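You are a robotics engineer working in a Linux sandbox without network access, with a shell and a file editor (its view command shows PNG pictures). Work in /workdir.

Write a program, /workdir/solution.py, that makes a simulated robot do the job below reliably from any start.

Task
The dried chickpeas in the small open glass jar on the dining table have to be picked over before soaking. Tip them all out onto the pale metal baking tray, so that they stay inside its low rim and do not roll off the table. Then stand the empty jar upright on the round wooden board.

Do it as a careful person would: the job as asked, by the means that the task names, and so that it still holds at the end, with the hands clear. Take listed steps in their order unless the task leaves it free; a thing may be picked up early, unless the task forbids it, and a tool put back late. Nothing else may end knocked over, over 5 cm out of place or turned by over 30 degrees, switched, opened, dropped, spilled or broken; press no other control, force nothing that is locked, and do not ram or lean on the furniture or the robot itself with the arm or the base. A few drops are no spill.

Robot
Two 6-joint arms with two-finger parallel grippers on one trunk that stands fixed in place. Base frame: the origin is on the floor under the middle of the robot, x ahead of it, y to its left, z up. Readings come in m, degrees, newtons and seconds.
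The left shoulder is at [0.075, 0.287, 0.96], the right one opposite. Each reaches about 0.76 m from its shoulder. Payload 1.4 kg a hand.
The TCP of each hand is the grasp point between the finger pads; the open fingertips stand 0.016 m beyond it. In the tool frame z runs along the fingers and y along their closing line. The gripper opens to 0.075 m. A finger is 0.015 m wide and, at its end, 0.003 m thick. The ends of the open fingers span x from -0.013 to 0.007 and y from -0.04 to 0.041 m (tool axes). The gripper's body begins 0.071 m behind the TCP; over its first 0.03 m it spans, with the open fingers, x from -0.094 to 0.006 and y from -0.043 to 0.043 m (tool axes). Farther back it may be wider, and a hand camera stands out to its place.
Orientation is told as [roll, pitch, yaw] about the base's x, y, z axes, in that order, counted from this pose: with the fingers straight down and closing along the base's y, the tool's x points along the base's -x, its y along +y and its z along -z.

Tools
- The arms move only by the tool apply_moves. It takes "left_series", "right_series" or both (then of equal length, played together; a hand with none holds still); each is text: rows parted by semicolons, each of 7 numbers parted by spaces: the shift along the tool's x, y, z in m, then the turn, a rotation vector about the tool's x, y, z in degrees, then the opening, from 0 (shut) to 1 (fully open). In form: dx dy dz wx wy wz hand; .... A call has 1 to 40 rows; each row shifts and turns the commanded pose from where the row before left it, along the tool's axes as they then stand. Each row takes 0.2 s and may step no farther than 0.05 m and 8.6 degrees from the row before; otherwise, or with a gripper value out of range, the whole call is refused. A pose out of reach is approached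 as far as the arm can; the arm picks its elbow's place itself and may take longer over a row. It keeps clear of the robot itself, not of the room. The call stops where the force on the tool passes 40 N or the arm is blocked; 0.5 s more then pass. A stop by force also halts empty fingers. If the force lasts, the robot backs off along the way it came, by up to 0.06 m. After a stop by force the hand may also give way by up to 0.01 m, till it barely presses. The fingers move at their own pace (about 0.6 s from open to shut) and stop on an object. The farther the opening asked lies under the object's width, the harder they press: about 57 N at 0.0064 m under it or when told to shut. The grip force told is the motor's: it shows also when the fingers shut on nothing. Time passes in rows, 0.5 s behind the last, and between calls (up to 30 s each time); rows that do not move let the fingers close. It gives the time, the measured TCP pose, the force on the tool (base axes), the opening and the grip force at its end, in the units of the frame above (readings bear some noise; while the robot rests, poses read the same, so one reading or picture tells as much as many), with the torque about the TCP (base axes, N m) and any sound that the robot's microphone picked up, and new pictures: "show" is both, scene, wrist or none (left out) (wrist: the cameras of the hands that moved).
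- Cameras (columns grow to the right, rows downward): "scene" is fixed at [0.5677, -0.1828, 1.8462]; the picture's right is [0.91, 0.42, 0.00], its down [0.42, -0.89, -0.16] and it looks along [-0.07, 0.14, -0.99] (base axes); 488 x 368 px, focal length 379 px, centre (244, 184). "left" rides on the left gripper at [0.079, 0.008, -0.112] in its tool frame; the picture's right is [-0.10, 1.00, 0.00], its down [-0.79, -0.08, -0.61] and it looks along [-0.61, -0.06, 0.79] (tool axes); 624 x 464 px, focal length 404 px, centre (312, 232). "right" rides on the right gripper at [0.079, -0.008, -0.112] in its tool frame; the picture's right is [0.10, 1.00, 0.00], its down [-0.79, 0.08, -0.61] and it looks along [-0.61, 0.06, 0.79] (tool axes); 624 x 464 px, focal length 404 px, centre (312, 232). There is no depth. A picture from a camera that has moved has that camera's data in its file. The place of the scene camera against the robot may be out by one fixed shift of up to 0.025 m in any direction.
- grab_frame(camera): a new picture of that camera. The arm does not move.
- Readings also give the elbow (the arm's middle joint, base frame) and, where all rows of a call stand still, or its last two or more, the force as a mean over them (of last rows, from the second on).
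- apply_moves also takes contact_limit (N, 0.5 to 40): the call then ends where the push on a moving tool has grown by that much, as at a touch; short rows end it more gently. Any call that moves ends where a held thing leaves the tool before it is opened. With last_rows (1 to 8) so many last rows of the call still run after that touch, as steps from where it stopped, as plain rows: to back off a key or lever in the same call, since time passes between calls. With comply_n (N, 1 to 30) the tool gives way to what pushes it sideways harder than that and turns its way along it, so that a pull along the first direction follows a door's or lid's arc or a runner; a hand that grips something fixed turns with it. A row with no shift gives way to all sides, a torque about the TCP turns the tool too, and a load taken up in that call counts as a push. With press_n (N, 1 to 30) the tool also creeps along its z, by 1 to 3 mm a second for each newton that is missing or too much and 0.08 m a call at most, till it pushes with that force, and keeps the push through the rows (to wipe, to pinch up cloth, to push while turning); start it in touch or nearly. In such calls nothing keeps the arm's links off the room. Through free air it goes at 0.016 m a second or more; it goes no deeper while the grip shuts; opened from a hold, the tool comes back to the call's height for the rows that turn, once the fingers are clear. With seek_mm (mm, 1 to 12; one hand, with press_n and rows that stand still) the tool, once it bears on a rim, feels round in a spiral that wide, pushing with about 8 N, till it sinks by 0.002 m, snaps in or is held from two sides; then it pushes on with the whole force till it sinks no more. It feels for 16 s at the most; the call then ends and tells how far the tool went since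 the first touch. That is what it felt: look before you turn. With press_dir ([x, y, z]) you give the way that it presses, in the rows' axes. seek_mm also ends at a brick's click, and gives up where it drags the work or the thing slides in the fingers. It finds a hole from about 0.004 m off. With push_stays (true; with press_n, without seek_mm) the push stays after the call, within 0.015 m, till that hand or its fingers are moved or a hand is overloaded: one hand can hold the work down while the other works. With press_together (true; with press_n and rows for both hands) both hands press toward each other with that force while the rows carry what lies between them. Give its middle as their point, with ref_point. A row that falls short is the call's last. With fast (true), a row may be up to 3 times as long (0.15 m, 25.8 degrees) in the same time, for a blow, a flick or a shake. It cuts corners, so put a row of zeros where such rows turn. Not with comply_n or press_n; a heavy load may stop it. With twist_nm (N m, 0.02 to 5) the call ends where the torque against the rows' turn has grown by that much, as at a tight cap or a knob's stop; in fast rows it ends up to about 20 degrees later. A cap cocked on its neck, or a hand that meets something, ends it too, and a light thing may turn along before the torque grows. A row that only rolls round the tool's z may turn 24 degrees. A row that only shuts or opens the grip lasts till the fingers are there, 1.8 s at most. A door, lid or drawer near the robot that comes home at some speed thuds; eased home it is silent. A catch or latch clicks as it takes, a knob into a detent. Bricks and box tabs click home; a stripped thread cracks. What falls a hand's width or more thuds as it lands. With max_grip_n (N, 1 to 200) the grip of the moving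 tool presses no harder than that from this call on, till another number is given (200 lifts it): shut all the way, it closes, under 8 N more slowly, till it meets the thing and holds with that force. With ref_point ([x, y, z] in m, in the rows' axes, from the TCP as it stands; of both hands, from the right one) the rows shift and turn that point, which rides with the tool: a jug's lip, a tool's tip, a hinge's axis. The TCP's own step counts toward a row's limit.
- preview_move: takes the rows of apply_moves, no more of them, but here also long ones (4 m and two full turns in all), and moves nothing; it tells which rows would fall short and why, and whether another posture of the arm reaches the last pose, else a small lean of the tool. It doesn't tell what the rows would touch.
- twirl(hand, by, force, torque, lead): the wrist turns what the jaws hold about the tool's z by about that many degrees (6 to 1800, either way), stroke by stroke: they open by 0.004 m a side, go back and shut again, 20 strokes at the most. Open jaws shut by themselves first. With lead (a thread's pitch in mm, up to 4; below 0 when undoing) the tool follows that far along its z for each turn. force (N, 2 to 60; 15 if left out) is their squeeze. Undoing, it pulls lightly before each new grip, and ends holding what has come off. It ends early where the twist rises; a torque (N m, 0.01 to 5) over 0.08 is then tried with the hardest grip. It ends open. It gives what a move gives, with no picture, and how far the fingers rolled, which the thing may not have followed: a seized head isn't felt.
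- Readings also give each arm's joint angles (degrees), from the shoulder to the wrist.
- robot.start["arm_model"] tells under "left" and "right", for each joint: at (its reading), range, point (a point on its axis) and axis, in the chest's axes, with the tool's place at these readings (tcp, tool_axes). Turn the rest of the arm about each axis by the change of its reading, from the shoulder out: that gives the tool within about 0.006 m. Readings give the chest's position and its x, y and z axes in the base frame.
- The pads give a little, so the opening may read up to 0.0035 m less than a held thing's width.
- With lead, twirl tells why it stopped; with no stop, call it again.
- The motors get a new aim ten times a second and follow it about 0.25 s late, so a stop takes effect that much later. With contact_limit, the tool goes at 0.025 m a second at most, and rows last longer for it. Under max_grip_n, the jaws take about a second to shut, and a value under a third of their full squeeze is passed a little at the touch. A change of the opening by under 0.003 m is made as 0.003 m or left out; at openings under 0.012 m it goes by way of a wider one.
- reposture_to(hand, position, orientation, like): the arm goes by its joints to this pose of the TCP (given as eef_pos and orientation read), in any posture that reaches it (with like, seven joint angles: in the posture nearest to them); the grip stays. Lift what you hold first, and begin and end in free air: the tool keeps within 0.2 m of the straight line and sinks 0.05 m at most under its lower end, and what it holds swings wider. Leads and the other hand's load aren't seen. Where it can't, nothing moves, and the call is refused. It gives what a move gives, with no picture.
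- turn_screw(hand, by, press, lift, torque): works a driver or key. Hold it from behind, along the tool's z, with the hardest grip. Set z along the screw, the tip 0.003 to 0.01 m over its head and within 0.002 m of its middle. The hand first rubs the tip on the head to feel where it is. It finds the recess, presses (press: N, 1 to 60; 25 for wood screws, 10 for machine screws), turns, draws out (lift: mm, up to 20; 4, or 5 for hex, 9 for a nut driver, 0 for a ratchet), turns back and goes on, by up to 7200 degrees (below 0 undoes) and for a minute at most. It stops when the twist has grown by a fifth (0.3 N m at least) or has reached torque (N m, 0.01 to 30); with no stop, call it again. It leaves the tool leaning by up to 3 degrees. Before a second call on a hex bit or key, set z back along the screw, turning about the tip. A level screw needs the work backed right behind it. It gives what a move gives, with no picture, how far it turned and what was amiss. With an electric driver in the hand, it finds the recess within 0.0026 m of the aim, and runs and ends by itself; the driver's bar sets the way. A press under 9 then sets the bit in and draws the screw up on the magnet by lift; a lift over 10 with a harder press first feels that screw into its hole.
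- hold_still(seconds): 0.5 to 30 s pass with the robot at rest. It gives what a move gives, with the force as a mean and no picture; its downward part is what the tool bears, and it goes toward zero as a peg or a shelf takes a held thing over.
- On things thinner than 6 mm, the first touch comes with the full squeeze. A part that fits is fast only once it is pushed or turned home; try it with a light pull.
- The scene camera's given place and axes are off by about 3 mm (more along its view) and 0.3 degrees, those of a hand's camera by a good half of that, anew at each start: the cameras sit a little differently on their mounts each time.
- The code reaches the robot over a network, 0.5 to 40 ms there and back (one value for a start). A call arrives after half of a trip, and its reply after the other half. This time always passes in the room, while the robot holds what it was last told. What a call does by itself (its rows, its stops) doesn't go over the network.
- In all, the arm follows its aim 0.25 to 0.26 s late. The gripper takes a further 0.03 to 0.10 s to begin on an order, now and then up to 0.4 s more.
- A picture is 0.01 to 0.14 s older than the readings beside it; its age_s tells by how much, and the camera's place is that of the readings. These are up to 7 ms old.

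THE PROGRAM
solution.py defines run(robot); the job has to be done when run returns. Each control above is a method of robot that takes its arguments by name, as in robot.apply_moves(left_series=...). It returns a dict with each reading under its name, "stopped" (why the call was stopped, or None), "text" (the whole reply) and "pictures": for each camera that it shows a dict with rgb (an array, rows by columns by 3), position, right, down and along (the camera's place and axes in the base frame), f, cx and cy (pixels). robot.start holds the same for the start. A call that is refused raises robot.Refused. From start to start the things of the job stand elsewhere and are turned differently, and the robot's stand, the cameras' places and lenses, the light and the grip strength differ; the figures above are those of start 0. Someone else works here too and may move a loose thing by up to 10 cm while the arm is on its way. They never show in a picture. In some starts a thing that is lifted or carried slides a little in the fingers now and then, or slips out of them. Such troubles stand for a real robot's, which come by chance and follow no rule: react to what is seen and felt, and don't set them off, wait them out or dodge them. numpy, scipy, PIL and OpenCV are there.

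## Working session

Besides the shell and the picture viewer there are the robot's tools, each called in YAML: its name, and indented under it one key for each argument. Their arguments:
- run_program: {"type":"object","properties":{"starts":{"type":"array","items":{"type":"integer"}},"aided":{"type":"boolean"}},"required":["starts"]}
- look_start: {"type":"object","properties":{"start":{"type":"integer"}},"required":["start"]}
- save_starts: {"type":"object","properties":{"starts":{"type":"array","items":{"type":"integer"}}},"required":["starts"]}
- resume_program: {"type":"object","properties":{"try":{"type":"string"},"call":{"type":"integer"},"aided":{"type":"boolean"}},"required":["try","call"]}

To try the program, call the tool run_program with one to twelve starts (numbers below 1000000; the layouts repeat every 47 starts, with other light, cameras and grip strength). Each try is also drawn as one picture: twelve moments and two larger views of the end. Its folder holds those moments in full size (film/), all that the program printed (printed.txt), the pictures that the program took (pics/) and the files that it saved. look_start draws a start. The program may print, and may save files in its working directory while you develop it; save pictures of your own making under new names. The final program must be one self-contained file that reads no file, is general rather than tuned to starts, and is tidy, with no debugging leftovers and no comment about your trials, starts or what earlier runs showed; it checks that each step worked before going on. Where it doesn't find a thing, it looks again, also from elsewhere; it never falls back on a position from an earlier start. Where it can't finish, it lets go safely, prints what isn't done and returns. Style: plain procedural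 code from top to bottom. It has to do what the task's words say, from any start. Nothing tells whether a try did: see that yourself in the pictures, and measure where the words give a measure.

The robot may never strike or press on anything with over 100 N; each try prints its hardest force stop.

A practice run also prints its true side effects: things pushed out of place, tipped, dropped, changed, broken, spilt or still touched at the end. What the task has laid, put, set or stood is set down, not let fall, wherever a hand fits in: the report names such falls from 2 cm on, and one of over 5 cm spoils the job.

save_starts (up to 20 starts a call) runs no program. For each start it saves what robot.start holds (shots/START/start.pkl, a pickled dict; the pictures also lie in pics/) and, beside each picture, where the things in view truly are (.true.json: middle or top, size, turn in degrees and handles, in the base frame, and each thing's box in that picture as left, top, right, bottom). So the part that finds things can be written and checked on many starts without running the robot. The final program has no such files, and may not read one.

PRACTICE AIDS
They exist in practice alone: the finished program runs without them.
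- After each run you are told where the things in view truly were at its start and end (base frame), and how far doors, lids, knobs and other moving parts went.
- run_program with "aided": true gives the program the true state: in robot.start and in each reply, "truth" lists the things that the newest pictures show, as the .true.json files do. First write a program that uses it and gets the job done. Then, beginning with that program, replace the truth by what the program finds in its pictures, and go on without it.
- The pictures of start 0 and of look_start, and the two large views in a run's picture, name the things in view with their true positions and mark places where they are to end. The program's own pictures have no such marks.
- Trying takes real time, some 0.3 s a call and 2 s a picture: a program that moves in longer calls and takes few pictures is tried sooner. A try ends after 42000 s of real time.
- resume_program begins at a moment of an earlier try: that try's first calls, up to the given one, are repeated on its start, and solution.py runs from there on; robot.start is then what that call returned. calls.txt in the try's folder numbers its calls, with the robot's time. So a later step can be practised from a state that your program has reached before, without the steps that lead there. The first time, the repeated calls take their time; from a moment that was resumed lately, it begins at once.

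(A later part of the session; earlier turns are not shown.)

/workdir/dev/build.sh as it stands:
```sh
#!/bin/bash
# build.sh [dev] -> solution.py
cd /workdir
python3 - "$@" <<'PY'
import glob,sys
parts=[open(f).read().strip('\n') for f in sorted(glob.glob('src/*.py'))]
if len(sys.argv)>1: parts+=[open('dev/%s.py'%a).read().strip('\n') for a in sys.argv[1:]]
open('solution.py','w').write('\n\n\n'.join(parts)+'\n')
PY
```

run_program:
  starts: [577,20,484,35]
  aided: true

```text
start 577: the program ran to its end; ended at 197 s after 157 calls; force stops 0; side effects: none; picture: runs/042_start577/film.png
truly, at the start (base frame, m): jelly jar middle [0.389, 0.133, 0.8], turned -86.0 degrees; baking tray middle [0.57, -0.23, 0.764], turned 0.0 degrees; round serving board middle [0.65, 0.18, 0.763], turned 0.0 degrees
truly, at the end (base frame, m): jelly jar middle [0.61, 0.148, 0.816], turned -69.0 degrees; baking tray middle [0.57, -0.23, 0.764], turned 0.0 degrees; round serving board middle [0.65, 0.18, 0.763], turned 0.0 degrees
truly, parts that move: far table leaf slides from 0 (shut) to 300 (open) mm: 0 at the start, 0 to 0 on the way, 0 at the end; near table leaf slides from 0 (shut) to 300 (open) mm: 0 at the start, 0 to 0 on the way, 0 at the end
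Taking the job up again: the jar is not where it was expected
Done: the chickpeas lie on the tray and the empty jar stands on the board.

start 20: the program ran to its end; ended at 226 s after 171 calls; force stops 0; side effects: none; picture: runs/042_start20/film.png
truly, at the start (base frame, m): jelly jar middle [0.229, -0.196, 0.8], turned -144.0 degrees; baking tray middle [0.37, -0.58, 0.764], turned 0.0 degrees; round serving board middle [0.45, -0.17, 0.763], turned 0.0 degrees
truly, at the end (base frame, m): jelly jar middle [0.443, -0.166, 0.816], turned -133.0 degrees; baking tray middle [0.37, -0.58, 0.764], turned 0.0 degrees; round serving board middle [0.45, -0.17, 0.763], turned 0.0 degrees
Taking the job up again: the jar stands elsewhere
Done: the chickpeas lie on the tray and the empty jar stands on the board.

start 484: the program ran to its end; ended at 227 s after 179 calls; force stops 0; side effects: none; picture: runs/042_start484/film.png
truly, at the start (base frame, m): jelly jar middle [0.573, -0.041, 0.8], turned 65.0 degrees; baking tray middle [0.742, -0.149, 0.764], turned 45.0 degrees; round serving board middle [0.509, 0.198, 0.763], turned 45.0 degrees
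truly, at the end (base frame, m): jelly jar middle [0.476, 0.163, 0.816], turned 94.0 degrees; baking tray middle [0.742, -0.149, 0.764], turned 45.0 degrees; round serving board middle [0.509, 0.198, 0.763], turned 45.0 degrees; wicker flower vase middle [0.506, 0.583, 0.919], turned 45.0 degrees
truly, parts that move: far table leaf slides from 0 (shut) to 300 (open) mm: 0 at the start, 0 to 0 on the way, 0 at the end; near table leaf slides from 0 (shut) to 300 (open) mm: 0 at the start, 0 to 0 on the way, 0 at the end
Done: the chickpeas lie on the tray and the empty jar stands on the board.

start 35: the program ran to its end; ended at 180 s after 138 calls; force stops 0; side effects: none; picture: runs/042_start35/film.png
truly, at the start (base frame, m): jelly jar middle [0.463, 0.025, 0.8], turned 110.0 degrees; baking tray middle [0.707, -0.043, 0.764], turned 45.0 degrees; round serving board middle [0.474, 0.304, 0.763], turned 45.0 degrees
truly, at the end (base frame, m): jelly jar middle [0.448, 0.313, 0.816], turned 145.0 degrees; baking tray middle [0.707, -0.043, 0.764], turned 45.0 degrees; round serving board middle [0.474, 0.304, 0.763], turned 45.0 degrees; wicker flower vase middle [0.471, 0.689, 0.919], turned 45.0 degrees
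truly, parts that move: far table leaf slides from 0 (shut) to 300 (open) mm: 0 at the start, 0 to 0 on the way, 0 at the end; near table leaf slides from 0 (shut) to 300 (open) mm: 0 at the start, 0 to 0 on the way, 0 at the end
Done: the chickpeas lie on the tray and the empty jar stands on the board.
```

```bash
cd /workdir; dev/build.sh log; python3 -c "import solution"; grep -c _find_flat solution.py; rm -rf src_v5; cp -r src src_v5
```

```text
0
```

run_program:
  starts: [588,589,590,591,592,593,594,595,596,597,598,599]

```text
start 588: the program ran to its end; ended at 131 s after 96 calls; force stops 0; side effects: none; picture: runs/043_start588/film.png
truly, at the start (base frame, m): jelly jar middle [0.392, 0.068, 0.8], turned -154.0 degrees; baking tray middle [0.742, -0.078, 0.764], turned 45.0 degrees; round serving board middle [0.509, 0.269, 0.763], turned 45.0 degrees
truly, at the end (base frame, m): jelly jar middle [0.502, 0.247, 0.816], turned -142.0 degrees; baking tray middle [0.742, -0.078, 0.764], turned 45.0 degrees; round serving board middle [0.509, 0.269, 0.763], turned 45.0 degrees; wicker flower vase middle [0.506, 0.654, 0.919], turned 45.0 degrees
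Taking the job up again: the jar stands elsewhere
Done: the chickpeas lie on the tray and the empty jar stands on the board.

start 589: the program ran to its end; ended at 122 s after 92 calls; force stops 0; side effects: none; picture: runs/043_start589/film.png
truly, at the start (base frame, m): jelly jar middle [0.383, -0.012, 0.8], turned 103.0 degrees; baking tray middle [0.707, -0.113, 0.764], turned 45.0 degrees; round serving board middle [0.474, 0.233, 0.763], turned 45.0 degrees
truly, at the end (base frame, m): jelly jar middle [0.487, 0.245, 0.816], turned 136.0 degrees; baking tray middle [0.707, -0.113, 0.764], turned 45.0 degrees; round serving board middle [0.474, 0.233, 0.763], turned 45.0 degrees; wicker flower vase middle [0.471, 0.618, 0.919], turned 45.0 degrees
truly, parts that move: far table leaf slides from 0 (shut) to 300 (open) mm: 0 at the start, 0 to 0 on the way, 0 at the end
Done: the chickpeas lie on the tray and the empty jar stands on the board.

start 590: the program ran to its end; ended at 291 s after 210 calls; force stops 0; side effects: none; picture: runs/043_start590/film.png
truly, at the start (base frame, m): jelly jar middle [0.396, 0.0, 0.8], turned 61.0 degrees; baking tray middle [0.707, -0.113, 0.764], turned 45.0 degrees; round serving board middle [0.474, 0.233, 0.763], turned 45.0 degrees; far table leaf middle [0.378, 0.435, 0.72], slid to 0.0 (shut 0.0, open 0.3)
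truly, at the end (base frame, m): jelly jar middle [0.484, 0.234, 0.816], turned 140.0 degrees; baking tray middle [0.708, -0.114, 0.764], turned 45.0 degrees; round serving board middle [0.474, 0.233, 0.763], turned 45.0 degrees; wicker flower vase middle [0.471, 0.618, 0.919], turned 45.0 degrees
truly, parts that move: far table leaf slides from 0 (shut) to 300 (open) mm: 0 at the start, 0 to 0 on the way, 0 at the end
Taking the job up again: the right arm was stopped: stopped in row 9 (right hand): the held thing left the too
Taking the job up again: the right arm was stopped: stopped in row 5 (right hand): the held thing left the too
Taking the job up again: the right arm was stopped: stopped in row 7 (right hand): the held thing left the too
Taking the job up again: the jar is not where it was expected
Done: the chickpeas lie on the tray and the empty jar stands on the board.

start 591: the program ran to its end; ended at 135 s after 94 calls; force stops 0; side effects: none; picture: runs/043_start591/film.png
truly, at the start (base frame, m): jelly jar middle [0.464, -0.076, 0.8], turned -42.0 degrees; baking tray middle [0.742, -0.149, 0.764], turned 45.0 degrees; round serving board middle [0.509, 0.198, 0.763], turned 45.0 degrees
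truly, at the end (base frame, m): jelly jar middle [0.52, 0.211, 0.816], turned -11.0 degrees; baking tray middle [0.742, -0.149, 0.764], turned 45.0 degrees; round serving board middle [0.509, 0.198, 0.763], turned 45.0 degrees; wicker flower vase middle [0.506, 0.583, 0.919], turned 45.0 degrees
truly, parts that move: far table leaf slides from 0 (shut) to 300 (open) mm: 0 at the start, 0 to 0 on the way, 0 at the end
Taking the job up again: the jar stands elsewhere
Done: the chickpeas lie on the tray and the empty jar stands on the board.

start 592: the program ran to its end; ended at 164 s after 123 calls; force stops 0; side effects: none; picture: runs/043_start592/film.png
truly, at the start (base frame, m): jelly jar middle [0.575, -0.032, 0.8], turned -47.0 degrees; baking tray middle [0.742, -0.149, 0.764], turned 45.0 degrees; round serving board middle [0.509, 0.198, 0.763], turned 45.0 degrees; far table leaf middle [0.414, 0.399, 0.72], slid to 0.0 (shut 0.0, open 0.3)
truly, at the end (base frame, m): jelly jar middle [0.524, 0.185, 0.816], turned -18.0 degrees; baking tray middle [0.742, -0.149, 0.764], turned 45.0 degrees; round serving board middle [0.509, 0.198, 0.763], turned 45.0 degrees; wicker flower vase middle [0.506, 0.583, 0.919], turned 45.0 degrees
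truly, parts that move: far table leaf slides from 0 (shut) to 300 (open) mm: 0 at the start, 0 to 0 on the way, 0 at the end; near table leaf slides from 0 (shut) to 300 (open) mm: 0 at the start, 0 to 0 on the way, 0 at the end
Done: the chickpeas lie on the tray and the empty jar stands on the board.

start 593: the program ran to its end; ended at 128 s after 89 calls; force stops 0; side effects: none; picture: runs/043_start593/film.png
truly, at the start (base frame, m): jelly jar middle [0.372, -0.021, 0.8], turned -22.0 degrees; baking tray middle [0.742, -0.149, 0.764], turned 45.0 degrees; round serving board middle [0.509, 0.198, 0.763], turned 45.0 degrees
truly, at the end (base frame, m): jelly jar middle [0.516, 0.205, 0.816], turned -5.0 degrees; baking tray middle [0.742, -0.149, 0.764], turned 45.0 degrees; round serving board middle [0.509, 0.198, 0.763], turned 45.0 degrees; wicker flower vase middle [0.506, 0.583, 0.919], turned 45.0 degrees
truly, parts that move: far table leaf slides from 0 (shut) to 300 (open) mm: 0 at the start, 0 to 0 on the way, 0 at the end
Done: the chickpeas lie on the tray and the empty jar stands on the board.

start 594: the program ran to its end; ended at 199 s after 143 calls; force stops 0; side effects: none; picture: runs/043_start594/film.png
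truly, at the start (base frame, m): jelly jar middle [0.474, -0.011, 0.8], turned -89.0 degrees; baking tray middle [0.742, -0.078, 0.764], turned 45.0 degrees; round serving board middle [0.509, 0.269, 0.763], turned 45.0 degrees
truly, at the end (base frame, m): jelly jar middle [0.496, 0.279, 0.816], turned -62.0 degrees; baking tray middle [0.742, -0.078, 0.764], turned 45.0 degrees; round serving board middle [0.509, 0.269, 0.763], turned 45.0 degrees; wicker flower vase middle [0.506, 0.653, 0.919], turned 45.0 degrees
truly, parts that move: far table leaf slides from 0 (shut) to 300 (open) mm: 0 at the start, 0 to 0 on the way, 0 at the end
Taking the job up again: the fingers missed the jar's neck
Taking the job up again: a pose is out of the left arm's reach
Taking the job up again: the jar is not in the fingers
Done: the chickpeas lie on the tray and the empty jar stands on the board.

start 595: the program ran to its end; ended at 123 s after 93 calls; force stops 0; side effects: none; picture: runs/043_start595/film.png
truly, at the start (base frame, m): jelly jar middle [0.339, -0.042, 0.8], turned -11.0 degrees; baking tray middle [0.672, -0.149, 0.764], turned 45.0 degrees; round serving board middle [0.438, 0.198, 0.763], turned 45.0 degrees; far table leaf middle [0.343, 0.399, 0.72], slid to 0.0 (shut 0.0, open 0.3)
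truly, at the end (base frame, m): jelly jar middle [0.449, 0.203, 0.816], turned 17.0 degrees; baking tray middle [0.672, -0.149, 0.764], turned 45.0 degrees; round serving board middle [0.438, 0.198, 0.763], turned 45.0 degrees; wicker flower vase middle [0.436, 0.583, 0.919], turned 45.0 degrees
truly, parts that move: far table leaf slides from 0 (shut) to 300 (open) mm: 0 at the start, 0 to 0 on the way, 0 at the end
Done: the chickpeas lie on the tray and the empty jar stands on the board.

start 596: the program ran to its end; ended at 121 s after 90 calls; force stops 0; side effects: none; picture: runs/043_start596/film.png
truly, at the start (base frame, m): jelly jar middle [0.346, -0.055, 0.8], turned 8.0 degrees; baking tray middle [0.672, -0.149, 0.764], turned 45.0 degrees; round serving board middle [0.438, 0.198, 0.763], turned 45.0 degrees
truly, at the end (base frame, m): jelly jar middle [0.428, 0.189, 0.816], turned 29.0 degrees; baking tray middle [0.672, -0.149, 0.764], turned 45.0 degrees; round serving board middle [0.438, 0.198, 0.763], turned 45.0 degrees; wicker flower vase middle [0.436, 0.583, 0.919], turned 45.0 degrees
Done: the chickpeas lie on the tray and the empty jar stands on the board.

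start 597: the program ran to its end; ended at 129 s after 94 calls; force stops 0; side effects: none; picture: runs/043_start597/film.png
truly, at the start (base frame, m): jelly jar middle [0.315, 0.043, 0.8], turned 44.0 degrees; baking tray middle [0.707, -0.113, 0.764], turned 45.0 degrees; round serving board middle [0.474, 0.233, 0.763], turned 45.0 degrees; far table leaf middle [0.378, 0.435, 0.72], slid to 0.0 (shut 0.0, open 0.3)
truly, at the end (base frame, m): jelly jar middle [0.479, 0.219, 0.816], turned 58.0 degrees; baking tray middle [0.707, -0.113, 0.764], turned 45.0 degrees; round serving board middle [0.474, 0.233, 0.763], turned 45.0 degrees; wicker flower vase middle [0.471, 0.618, 0.919], turned 45.0 degrees
truly, parts that move: far table leaf slides from 0 (shut) to 300 (open) mm: 0 at the start, 0 to 0 on the way, 0 at the end
Taking the job up again: the jar stands elsewhere
Done: the chickpeas lie on the tray and the empty jar stands on the board.

start 598: the program ran to its end; ended at 642 s after 213 calls; force stops 0; side effects: none; picture: runs/043_start598/film.png
truly, at the start (base frame, m): jelly jar middle [0.379, -0.024, 0.8], turned 0.0 degrees; baking tray middle [0.707, -0.113, 0.764], turned 45.0 degrees; round serving board middle [0.474, 0.233, 0.763], turned 45.0 degrees
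truly, at the end (base frame, m): jelly jar middle [0.576, -0.117, 0.81], turned -10.0 degrees; baking tray middle [0.707, -0.113, 0.764], turned 45.0 degrees; round serving board middle [0.474, 0.233, 0.763], turned 45.0 degrees; wicker flower vase middle [0.471, 0.618, 0.919], turned 45.0 degrees
truly, parts that move: far table leaf slides from 0 (shut) to 300 (open) mm: 0 at the start, 0 to 0 on the way, 0 at the end; near table leaf slides from 0 (shut) to 300 (open) mm: 0 at the start, 0 to 0 on the way, 0 at the end
e right arm was stopped: stopped in row 10 (right hand): the held thing left the to
Taking the job up again: the jar is not where it was expected
Taking the job up again: no jar lies where it was expected
Taking the job up again: the jar is not where it was expected
Taking the job up again: no jar lies where it was expected
Taking the job up again: the jar is not where it was expected
Taking the job up again: the jar is not where it was expected
Taking the job up again: the jar is not where it was expected
Taking the job up again: the jar is not where it was expected
Taking the job up again: the jar is not where it was expected
Taking the job up again: no jar lies where it was expected
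Taking the job up again: the jar is not where it was expected
Taking the job up again: the jar is not where it was expected
Taking the job up again: the jar is not where it was expected
Taking the job up again: the jar is not where it was expected
Taking the job up again: the jar is not where it was expected
Taking the job up again: the jar is not where it was expected
Taking the job up again: no jar lies where it was expected
Taking the job up again: the jar is not where it was expected
Taking the job up again: the jar is not where it was expected
Taking the job up again: the jar is not where it was expected
Taking the job up again: the jar is not where it was expected
Taking the job up again: the jar is not where it was expected
Taking the job up again: the jar is not where it was expected
Taking the job up again: the jar is not where it was expected
Taking the job up again: the jar is not where it was expected
Taking the job up again: the jar is not where it was expected
Taking the job up again: no jar lies where it was expected
Taking the job up again: the jar is not where it was expected
Taking the job up again: the jar is not where it was expected
Taking the job up again: the jar is not where it was expected
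Taking the job up again: the jar is not where it was expected
Taking the job up again: the jar is not where it was expected
Taking the job up again: the jar is not where it was expected
Taking the job up again: the jar is not where it was expected
Taking the job up again: the jar is not where it was expected
Taking the job up again: the jar is not where it was expected
Taking the job up again: no jar lies where it was expected
Taking the job up again: the jar is not where it was expected
Not done: the jar has not been emptied onto the tray, nor stood on the board.

start 599: the program ran to its end; ended at 126 s after 89 calls; force stops 0; side effects: none; picture: runs/043_start599/film.png
truly, at the start (base frame, m): jelly jar middle [0.463, 0.025, 0.8], turned 110.0 degrees; baking tray middle [0.707, -0.043, 0.764], turned 45.0 degrees; round serving board middle [0.474, 0.304, 0.763], turned 45.0 degrees
truly, at the end (base frame, m): jelly jar middle [0.49, 0.299, 0.816], turned 142.0 degrees; baking tray middle [0.707, -0.043, 0.764], turned 45.0 degrees; round serving board middle [0.474, 0.304, 0.763], turned 45.0 degrees; wicker flower vase middle [0.471, 0.689, 0.919], turned 45.0 degrees
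truly, parts that move: near table leaf slides from 0 (shut) to 300 (open) mm: 0 at the start, 0 to 0 on the way, 0 at the end
Done: the chickpeas lie on the tray and the empty jar stands on the board.
```

```bash
cd /workdir; grep -v "tray \[\|board \[\|carry " runs/043_start598/trace.txt | cut -c1-210 | sed -n 1,110p
```

```text
[1]  t 4.8 right x21 at [ 0.1596 -0.472   1.11  ] w 0.0750 gf 0 F [1.1, 0.4, 0.4]
[2]  t 7.3 left x10 at [0.2568 0.3336 1.1097] w 0.0750 gf 0 F [1.2, -2.1, 0.6]
[3] grab_frame scene
    pea guesses [array([ 0.392, -0.026])]
    guess [ 0.392 -0.026] [0. 0. 1.]
 == PICK right 152.0 [ 0.392 -0.026]
[4]  t 12.9 right x20 at [ 0.3891 -0.0237  0.9321] w 0.0750 gf 0 F [0.4, 0.0, 0.1]
[5] grab_frame right
   ring [ 0.3849 -0.0265  0.8529] axis [0.09 0.02 1.  ] sup 0.96
    sight [ 0.3906 -0.0255  0.8528] off [  1.5  -1.8 -79.3]
[6]  t 15.2 right x6 at [ 0.3889 -0.0215  0.881 ] w 0.0750 gf 0 F [-7.6, -0.4, 1.6]
[7] grab_frame right
   ring [ 0.388  -0.0266  0.8534] axis [ 0.09 -0.01  1.  ] sup 1.00
    sight [ 0.3902 -0.0265  0.8534] off [  1.3  -5.  -27.6]
[8]  t 16.8 right x4 at [ 0.3904 -0.0224  0.8507] w 0.0750 gf 0 F [0.1, 0.6, 1.6]
[9] grab_frame right
   ring [ 0.3913 -0.0275  0.8532] axis [0.07 0.   1.  ] sup 0.96
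[10]  t 18.7 right x4 at [ 0.3888 -0.0226  0.8492] w 0.0580 gf 0 F [-2.3, 0.3, 1.7]
[11]  t 19.5 right x1 at [ 0.3882 -0.0224  0.8463] w 0.0582 gf 0 F [-5.5, -0.3, 3.0]
[12]  t 20.5 right x2 at [ 0.3887 -0.0221  0.848 ] w 0.0545 gf 58 F [2.0, -1.8, 1.2]
[13]  t 21.2 right x1 at [ 0.3887 -0.0222  0.8478] w 0.0545 gf 58 F [0.3, 0.3, 3.5]
[14]  t 22.7 right x4 at [ 0.3853 -0.0233  0.8721] w 0.0545 gf 58 F [-5.2, -1.4, -1.7]
[15]  t 23.4 right x1 at [ 0.3894 -0.0236  0.883 ] w 0.0545 gf 58 F [2.6, 0.2, -5.2]
[16] grab_frame right
   ring [ 0.3922 -0.0279  0.8889] axis [0.04 0.02 1.  ] sup 0.89
   HELD mouth [ 3.1  0.3 -7.2] depth 6.0 pitch 154 tilt 4 true-read None
   spot [ 0.656 -0.15 ] 2.5 152.5 True
[17]  t 26.5 right x9 at [ 0.5055 -0.0631  0.8968] w 0.0000 gf 44 F [-0.4, -0.4, -0.4] STOPPED stopped in row 5 (right hand): the held thing left the tool; the commanded pose is now the measured one
Taking the job up again: the right arm was stopped: stopped in row 5 (right hand): the held thing left the tool; the commanded pose is now the measured one
[18]  t 27.7 right x3 at [ 0.5037 -0.0627  0.9223] w 0.0000 gf 44 F [-0.3, -0.2, -1.3]
[19]  t 28.8 right x1 at [ 0.5039 -0.0631  0.9235] w 0.0750 gf 0 F [5.0, -0.1, -1.6]
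[20]  t 29.7 right x2 at [ 0.5045 -0.0632  0.9492] w 0.0750 gf 0 F [-5.3, 0.2, -2.0]
[21]  t 33.7 right x17 at [ 0.1653 -0.4764  1.1113] w 0.0750 gf 0 F [2.3, 0.5, -0.2]
[22] grab_frame scene
    pea guesses [array([ 0.436, -0.034])]
    changed guesses [(array([ 0.4385, -0.0341]), array([0., 0., 1.])), (array([ 0.4445, -0.0251]), array([-0.6088, -0.7934,  0.    ]))]
    guess [ 0.4385 -0.0341] [0. 0. 1.]
 == PICK right 152.0 [ 0.4385 -0.0341]
[23]  t 43.1 right x29 at [ 0.4432 -0.0387  0.9328] w 0.0750 gf 0 F [-1.2, -1.2, -0.2]
[24] grab_frame right
   ring [ 0.4297 -0.044   0.8515] axis [0.06 0.05 1.  ] sup 1.00
    sight [ 0.4336 -0.0411  0.8508] off [ -9.6  -2.4 -82. ]
[25]  t 45.5 right x6 at [ 0.4371 -0.0419  0.882 ] w 0.0750 gf 0 F [0.5, -1.0, 2.1]
[26] grab_frame right
   ring [ 0.4313 -0.0399  0.8508] axis [0.04 0.06 1.  ] sup 1.00
    sight [ 0.4328 -0.0385  0.8507] off [ -4.3   3.4 -31.3]
[27]  t 47.2 right x5 at [ 0.4354 -0.0414  0.847 ] w 0.0750 gf 0 F [1.0, -2.3, 2.2]
[28] grab_frame right
   ring [ 0.4329 -0.0375  0.8506] axis [0.05 0.06 1.  ] sup 0.97
[29]  t 49.1 right x4 at [ 0.4351 -0.0418  0.8451] w 0.0580 gf 0 F [-0.1, -1.2, 0.9]
[30]  t 49.9 right x1 at [ 0.4352 -0.0407  0.8421] w 0.0580 gf 0 F [0.0, -1.6, 2.0]
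[31]  t 51.3 right x2 at [ 0.436  -0.0404  0.8459] w 0.0534 gf 58 F [-1.2, -4.6, 3.7]
[32]  t 52.1 right x1 at [ 0.436  -0.0404  0.8459] w 0.0534 gf 58 F [-2.3, -4.4, 3.6]
[33]  t 53.4 right x4 at [ 0.4326 -0.0439  0.8647] w 0.0534 gf 58 F [0.6, 2.3, -4.9]
[34]  t 54.1 right x1 at [ 0.4353 -0.0407  0.8825] w 0.0534 gf 58 F [0.8, 1.7, -4.5]
[35] grab_frame right
   ring [ 0.4325 -0.0384  0.8882] axis [ 0.06 -0.01  1.  ] sup 0.83
   HELD mouth [ 3.2  0.3 -5.9] depth 5.5 pitch 154 tilt 4 true-read None
   spot [ 0.656 -0.15 ] 2.5 152.5 True
[36]  t 58.1 right x10 at [ 0.6089 -0.1443  0.9017] w 0.0000 gf 42 F [-0.4, -1.4, 0.3] STOPPED stopped in row 10 (right hand): the held thing left the tool; the commanded pose is now the measured one
Taking the job up again: the right arm was stopped: stopped in row 10 (right hand): the held thing left the tool; the commanded pose is now the measured one
[37]  t 59.1 right x2 at [ 0.6075 -0.1446  0.9161] w 0.0000 gf 41 F [0.5, -1.4, -2.0]
[38]  t 60.3 right x1 at [ 0.608  -0.1443  0.9181] w 0.0750 gf 0 F [0.9, 0.8, -2.4]
[39]  t 61.2 right x2 at [ 0.6089 -0.1445  0.9499] w 0.0750 gf 0 F [-4.7, -4.8, -1.5]
[40]  t 69.3 right x38 at [ 0.1606 -0.4748  1.1104] w 0.0750 gf 0 F [0.5, 0.0, -0.5]
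[41] grab_frame scene
    pea guesses [array([ 0.584, -0.11 ]), array([ 0.204, -0.454]), array([ 0.464, -0.71 ])]
    changed guesses [(array([ 0.5899, -0.1213]), array([0., 0., 1.])), (array([ 0.5839, -0.1123]), array([ 0.3827, -0.9239,  0.    ]))]
    guess [ 0.5899 -0.1213] [0. 0. 1.]
 == PICK right 152.0 [ 0.5899 -0.1213]
[42]  t 78.0 right x25 at [ 0.5922 -0.1205  0.9366] w 0.0750 gf 0 F [-10.0, -10.7, 1.3]
[43] grab_frame right
   ring None
Taking the job up again: the jar is not where it was expected
[44]  t 79.2 right x1 at [ 0.5926 -0.1216  0.9426] w 0.0750 gf 0 F [-1.8, -1.1, -0.7]
[45]  t 87.8 right x40 at [ 0.162  -0.4762  1.1122] w 0.0750 gf 0 F [1.9, 0.0, 1.3]
[46] grab_frame scene
    pea guesses [array([ 0.584, -0.11 ]), array([ 0.204, -0.454]), array([ 0.464, -0.714])]
    changed guesses [(array([ 0.5899, -0.1213]), array([0., 0., 1.])), (array([ 0.5839, -0.1123]), array([ 0.5  , -0.866,  0.   ]))]
    guess [ 0.5839 -0.1123] [ 0.5   -0.866  0.   ]
    lying grip 1.1 ('left', -48.0)
 == PICK left -48.0 [ 0.5839 -0.1123]
[47]  t 94.8 left x18 at [ 0.5167 -0.0041  0.85  ] w 0.0750 gf 0 F [-3.6, 1.8, 1.6]
[48] grab_frame left
    lying 0.27 [ 0.5958 -0.1522  0.8044] heading -54 rise 3
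    lying 0.34 [ 0.5649 -0.1165  0.8139] heading 112 rise 7
Taking the job up again: no jar lies where it was expected
[49]  t 98.5 left x4 at [ 0.5165 -0.0035  0.8971] w 0.0750 gf 0 F [-1.0, 0.0, -2.8]
[50]  t 101.8 left x14 at [0.2578 0.3326 1.1079] w 0.0750 gf 0 F [1.4, -1.0, 0.1]
[51] grab_frame scene
    pea guesses [array([ 0.584, -0.11 ]), array([ 0.212, -0.466]), array([ 0.464, -0.714])]
    changed guesses [(array([ 0.5869, -0.1213]), array([0., 0., 1.])), (array([ 0.5839, -0.1123]), array([ 0.3827, -0.9239,  0.    ]))]
    guess [ 0.5869 -0.1213] [0. 0. 1.]
 == PICK right 152.0 [ 0.5869 -0.1213]
[52]  t 110.1 right x25 at [ 0.5876 -0.1236  0.932 ] w 0.0750 gf 0 F [2.7, 3.4, -0.3]
[53] grab_frame right
   ring None
Taking the job up again: the jar is not where it was expected
[54]  t 111.5 right x2 at [ 0.5869 -0.1234  0.9422] w 0.0750 gf 0 F [-4.4, -3.4, -1.6]
[55]  t 120.0 right x40 at [ 0.1616 -0.4751  1.11  ] w 0.0750 gf 0 F [2.3, -0.1, -0.1]
[56] grab_frame scene
    pea guesses [array([ 0.584, -0.11 ])]
    changed guesses [(array([ 0.5899, -0.1213]), array([0., 0., 1.])), (array([ 0.5839, -0.1123]), array([ 0.3827, -0.9239,  0.    ]))]
    guess [ 0.5839 -0.1123] [0.9239 0.3827 0.    ]
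    lying grip 1.6 ('right', -20.0)
 == PICK right -20.0 [ 0.5839 -0.1123]
[57]  t 127.3 right x20 at [ 0.4974 -0.1444  0.9015] w 0.0750 gf 0 F [-9.9, -4.2, -1.8]
[58] grab_frame right
    lying 0.28 [ 0.5774 -0.1179  0.7933] heading 21 rise -4
    lying 0.30 [ 0.5675 -0.1241  0.8007] heading -168 rise -2
```

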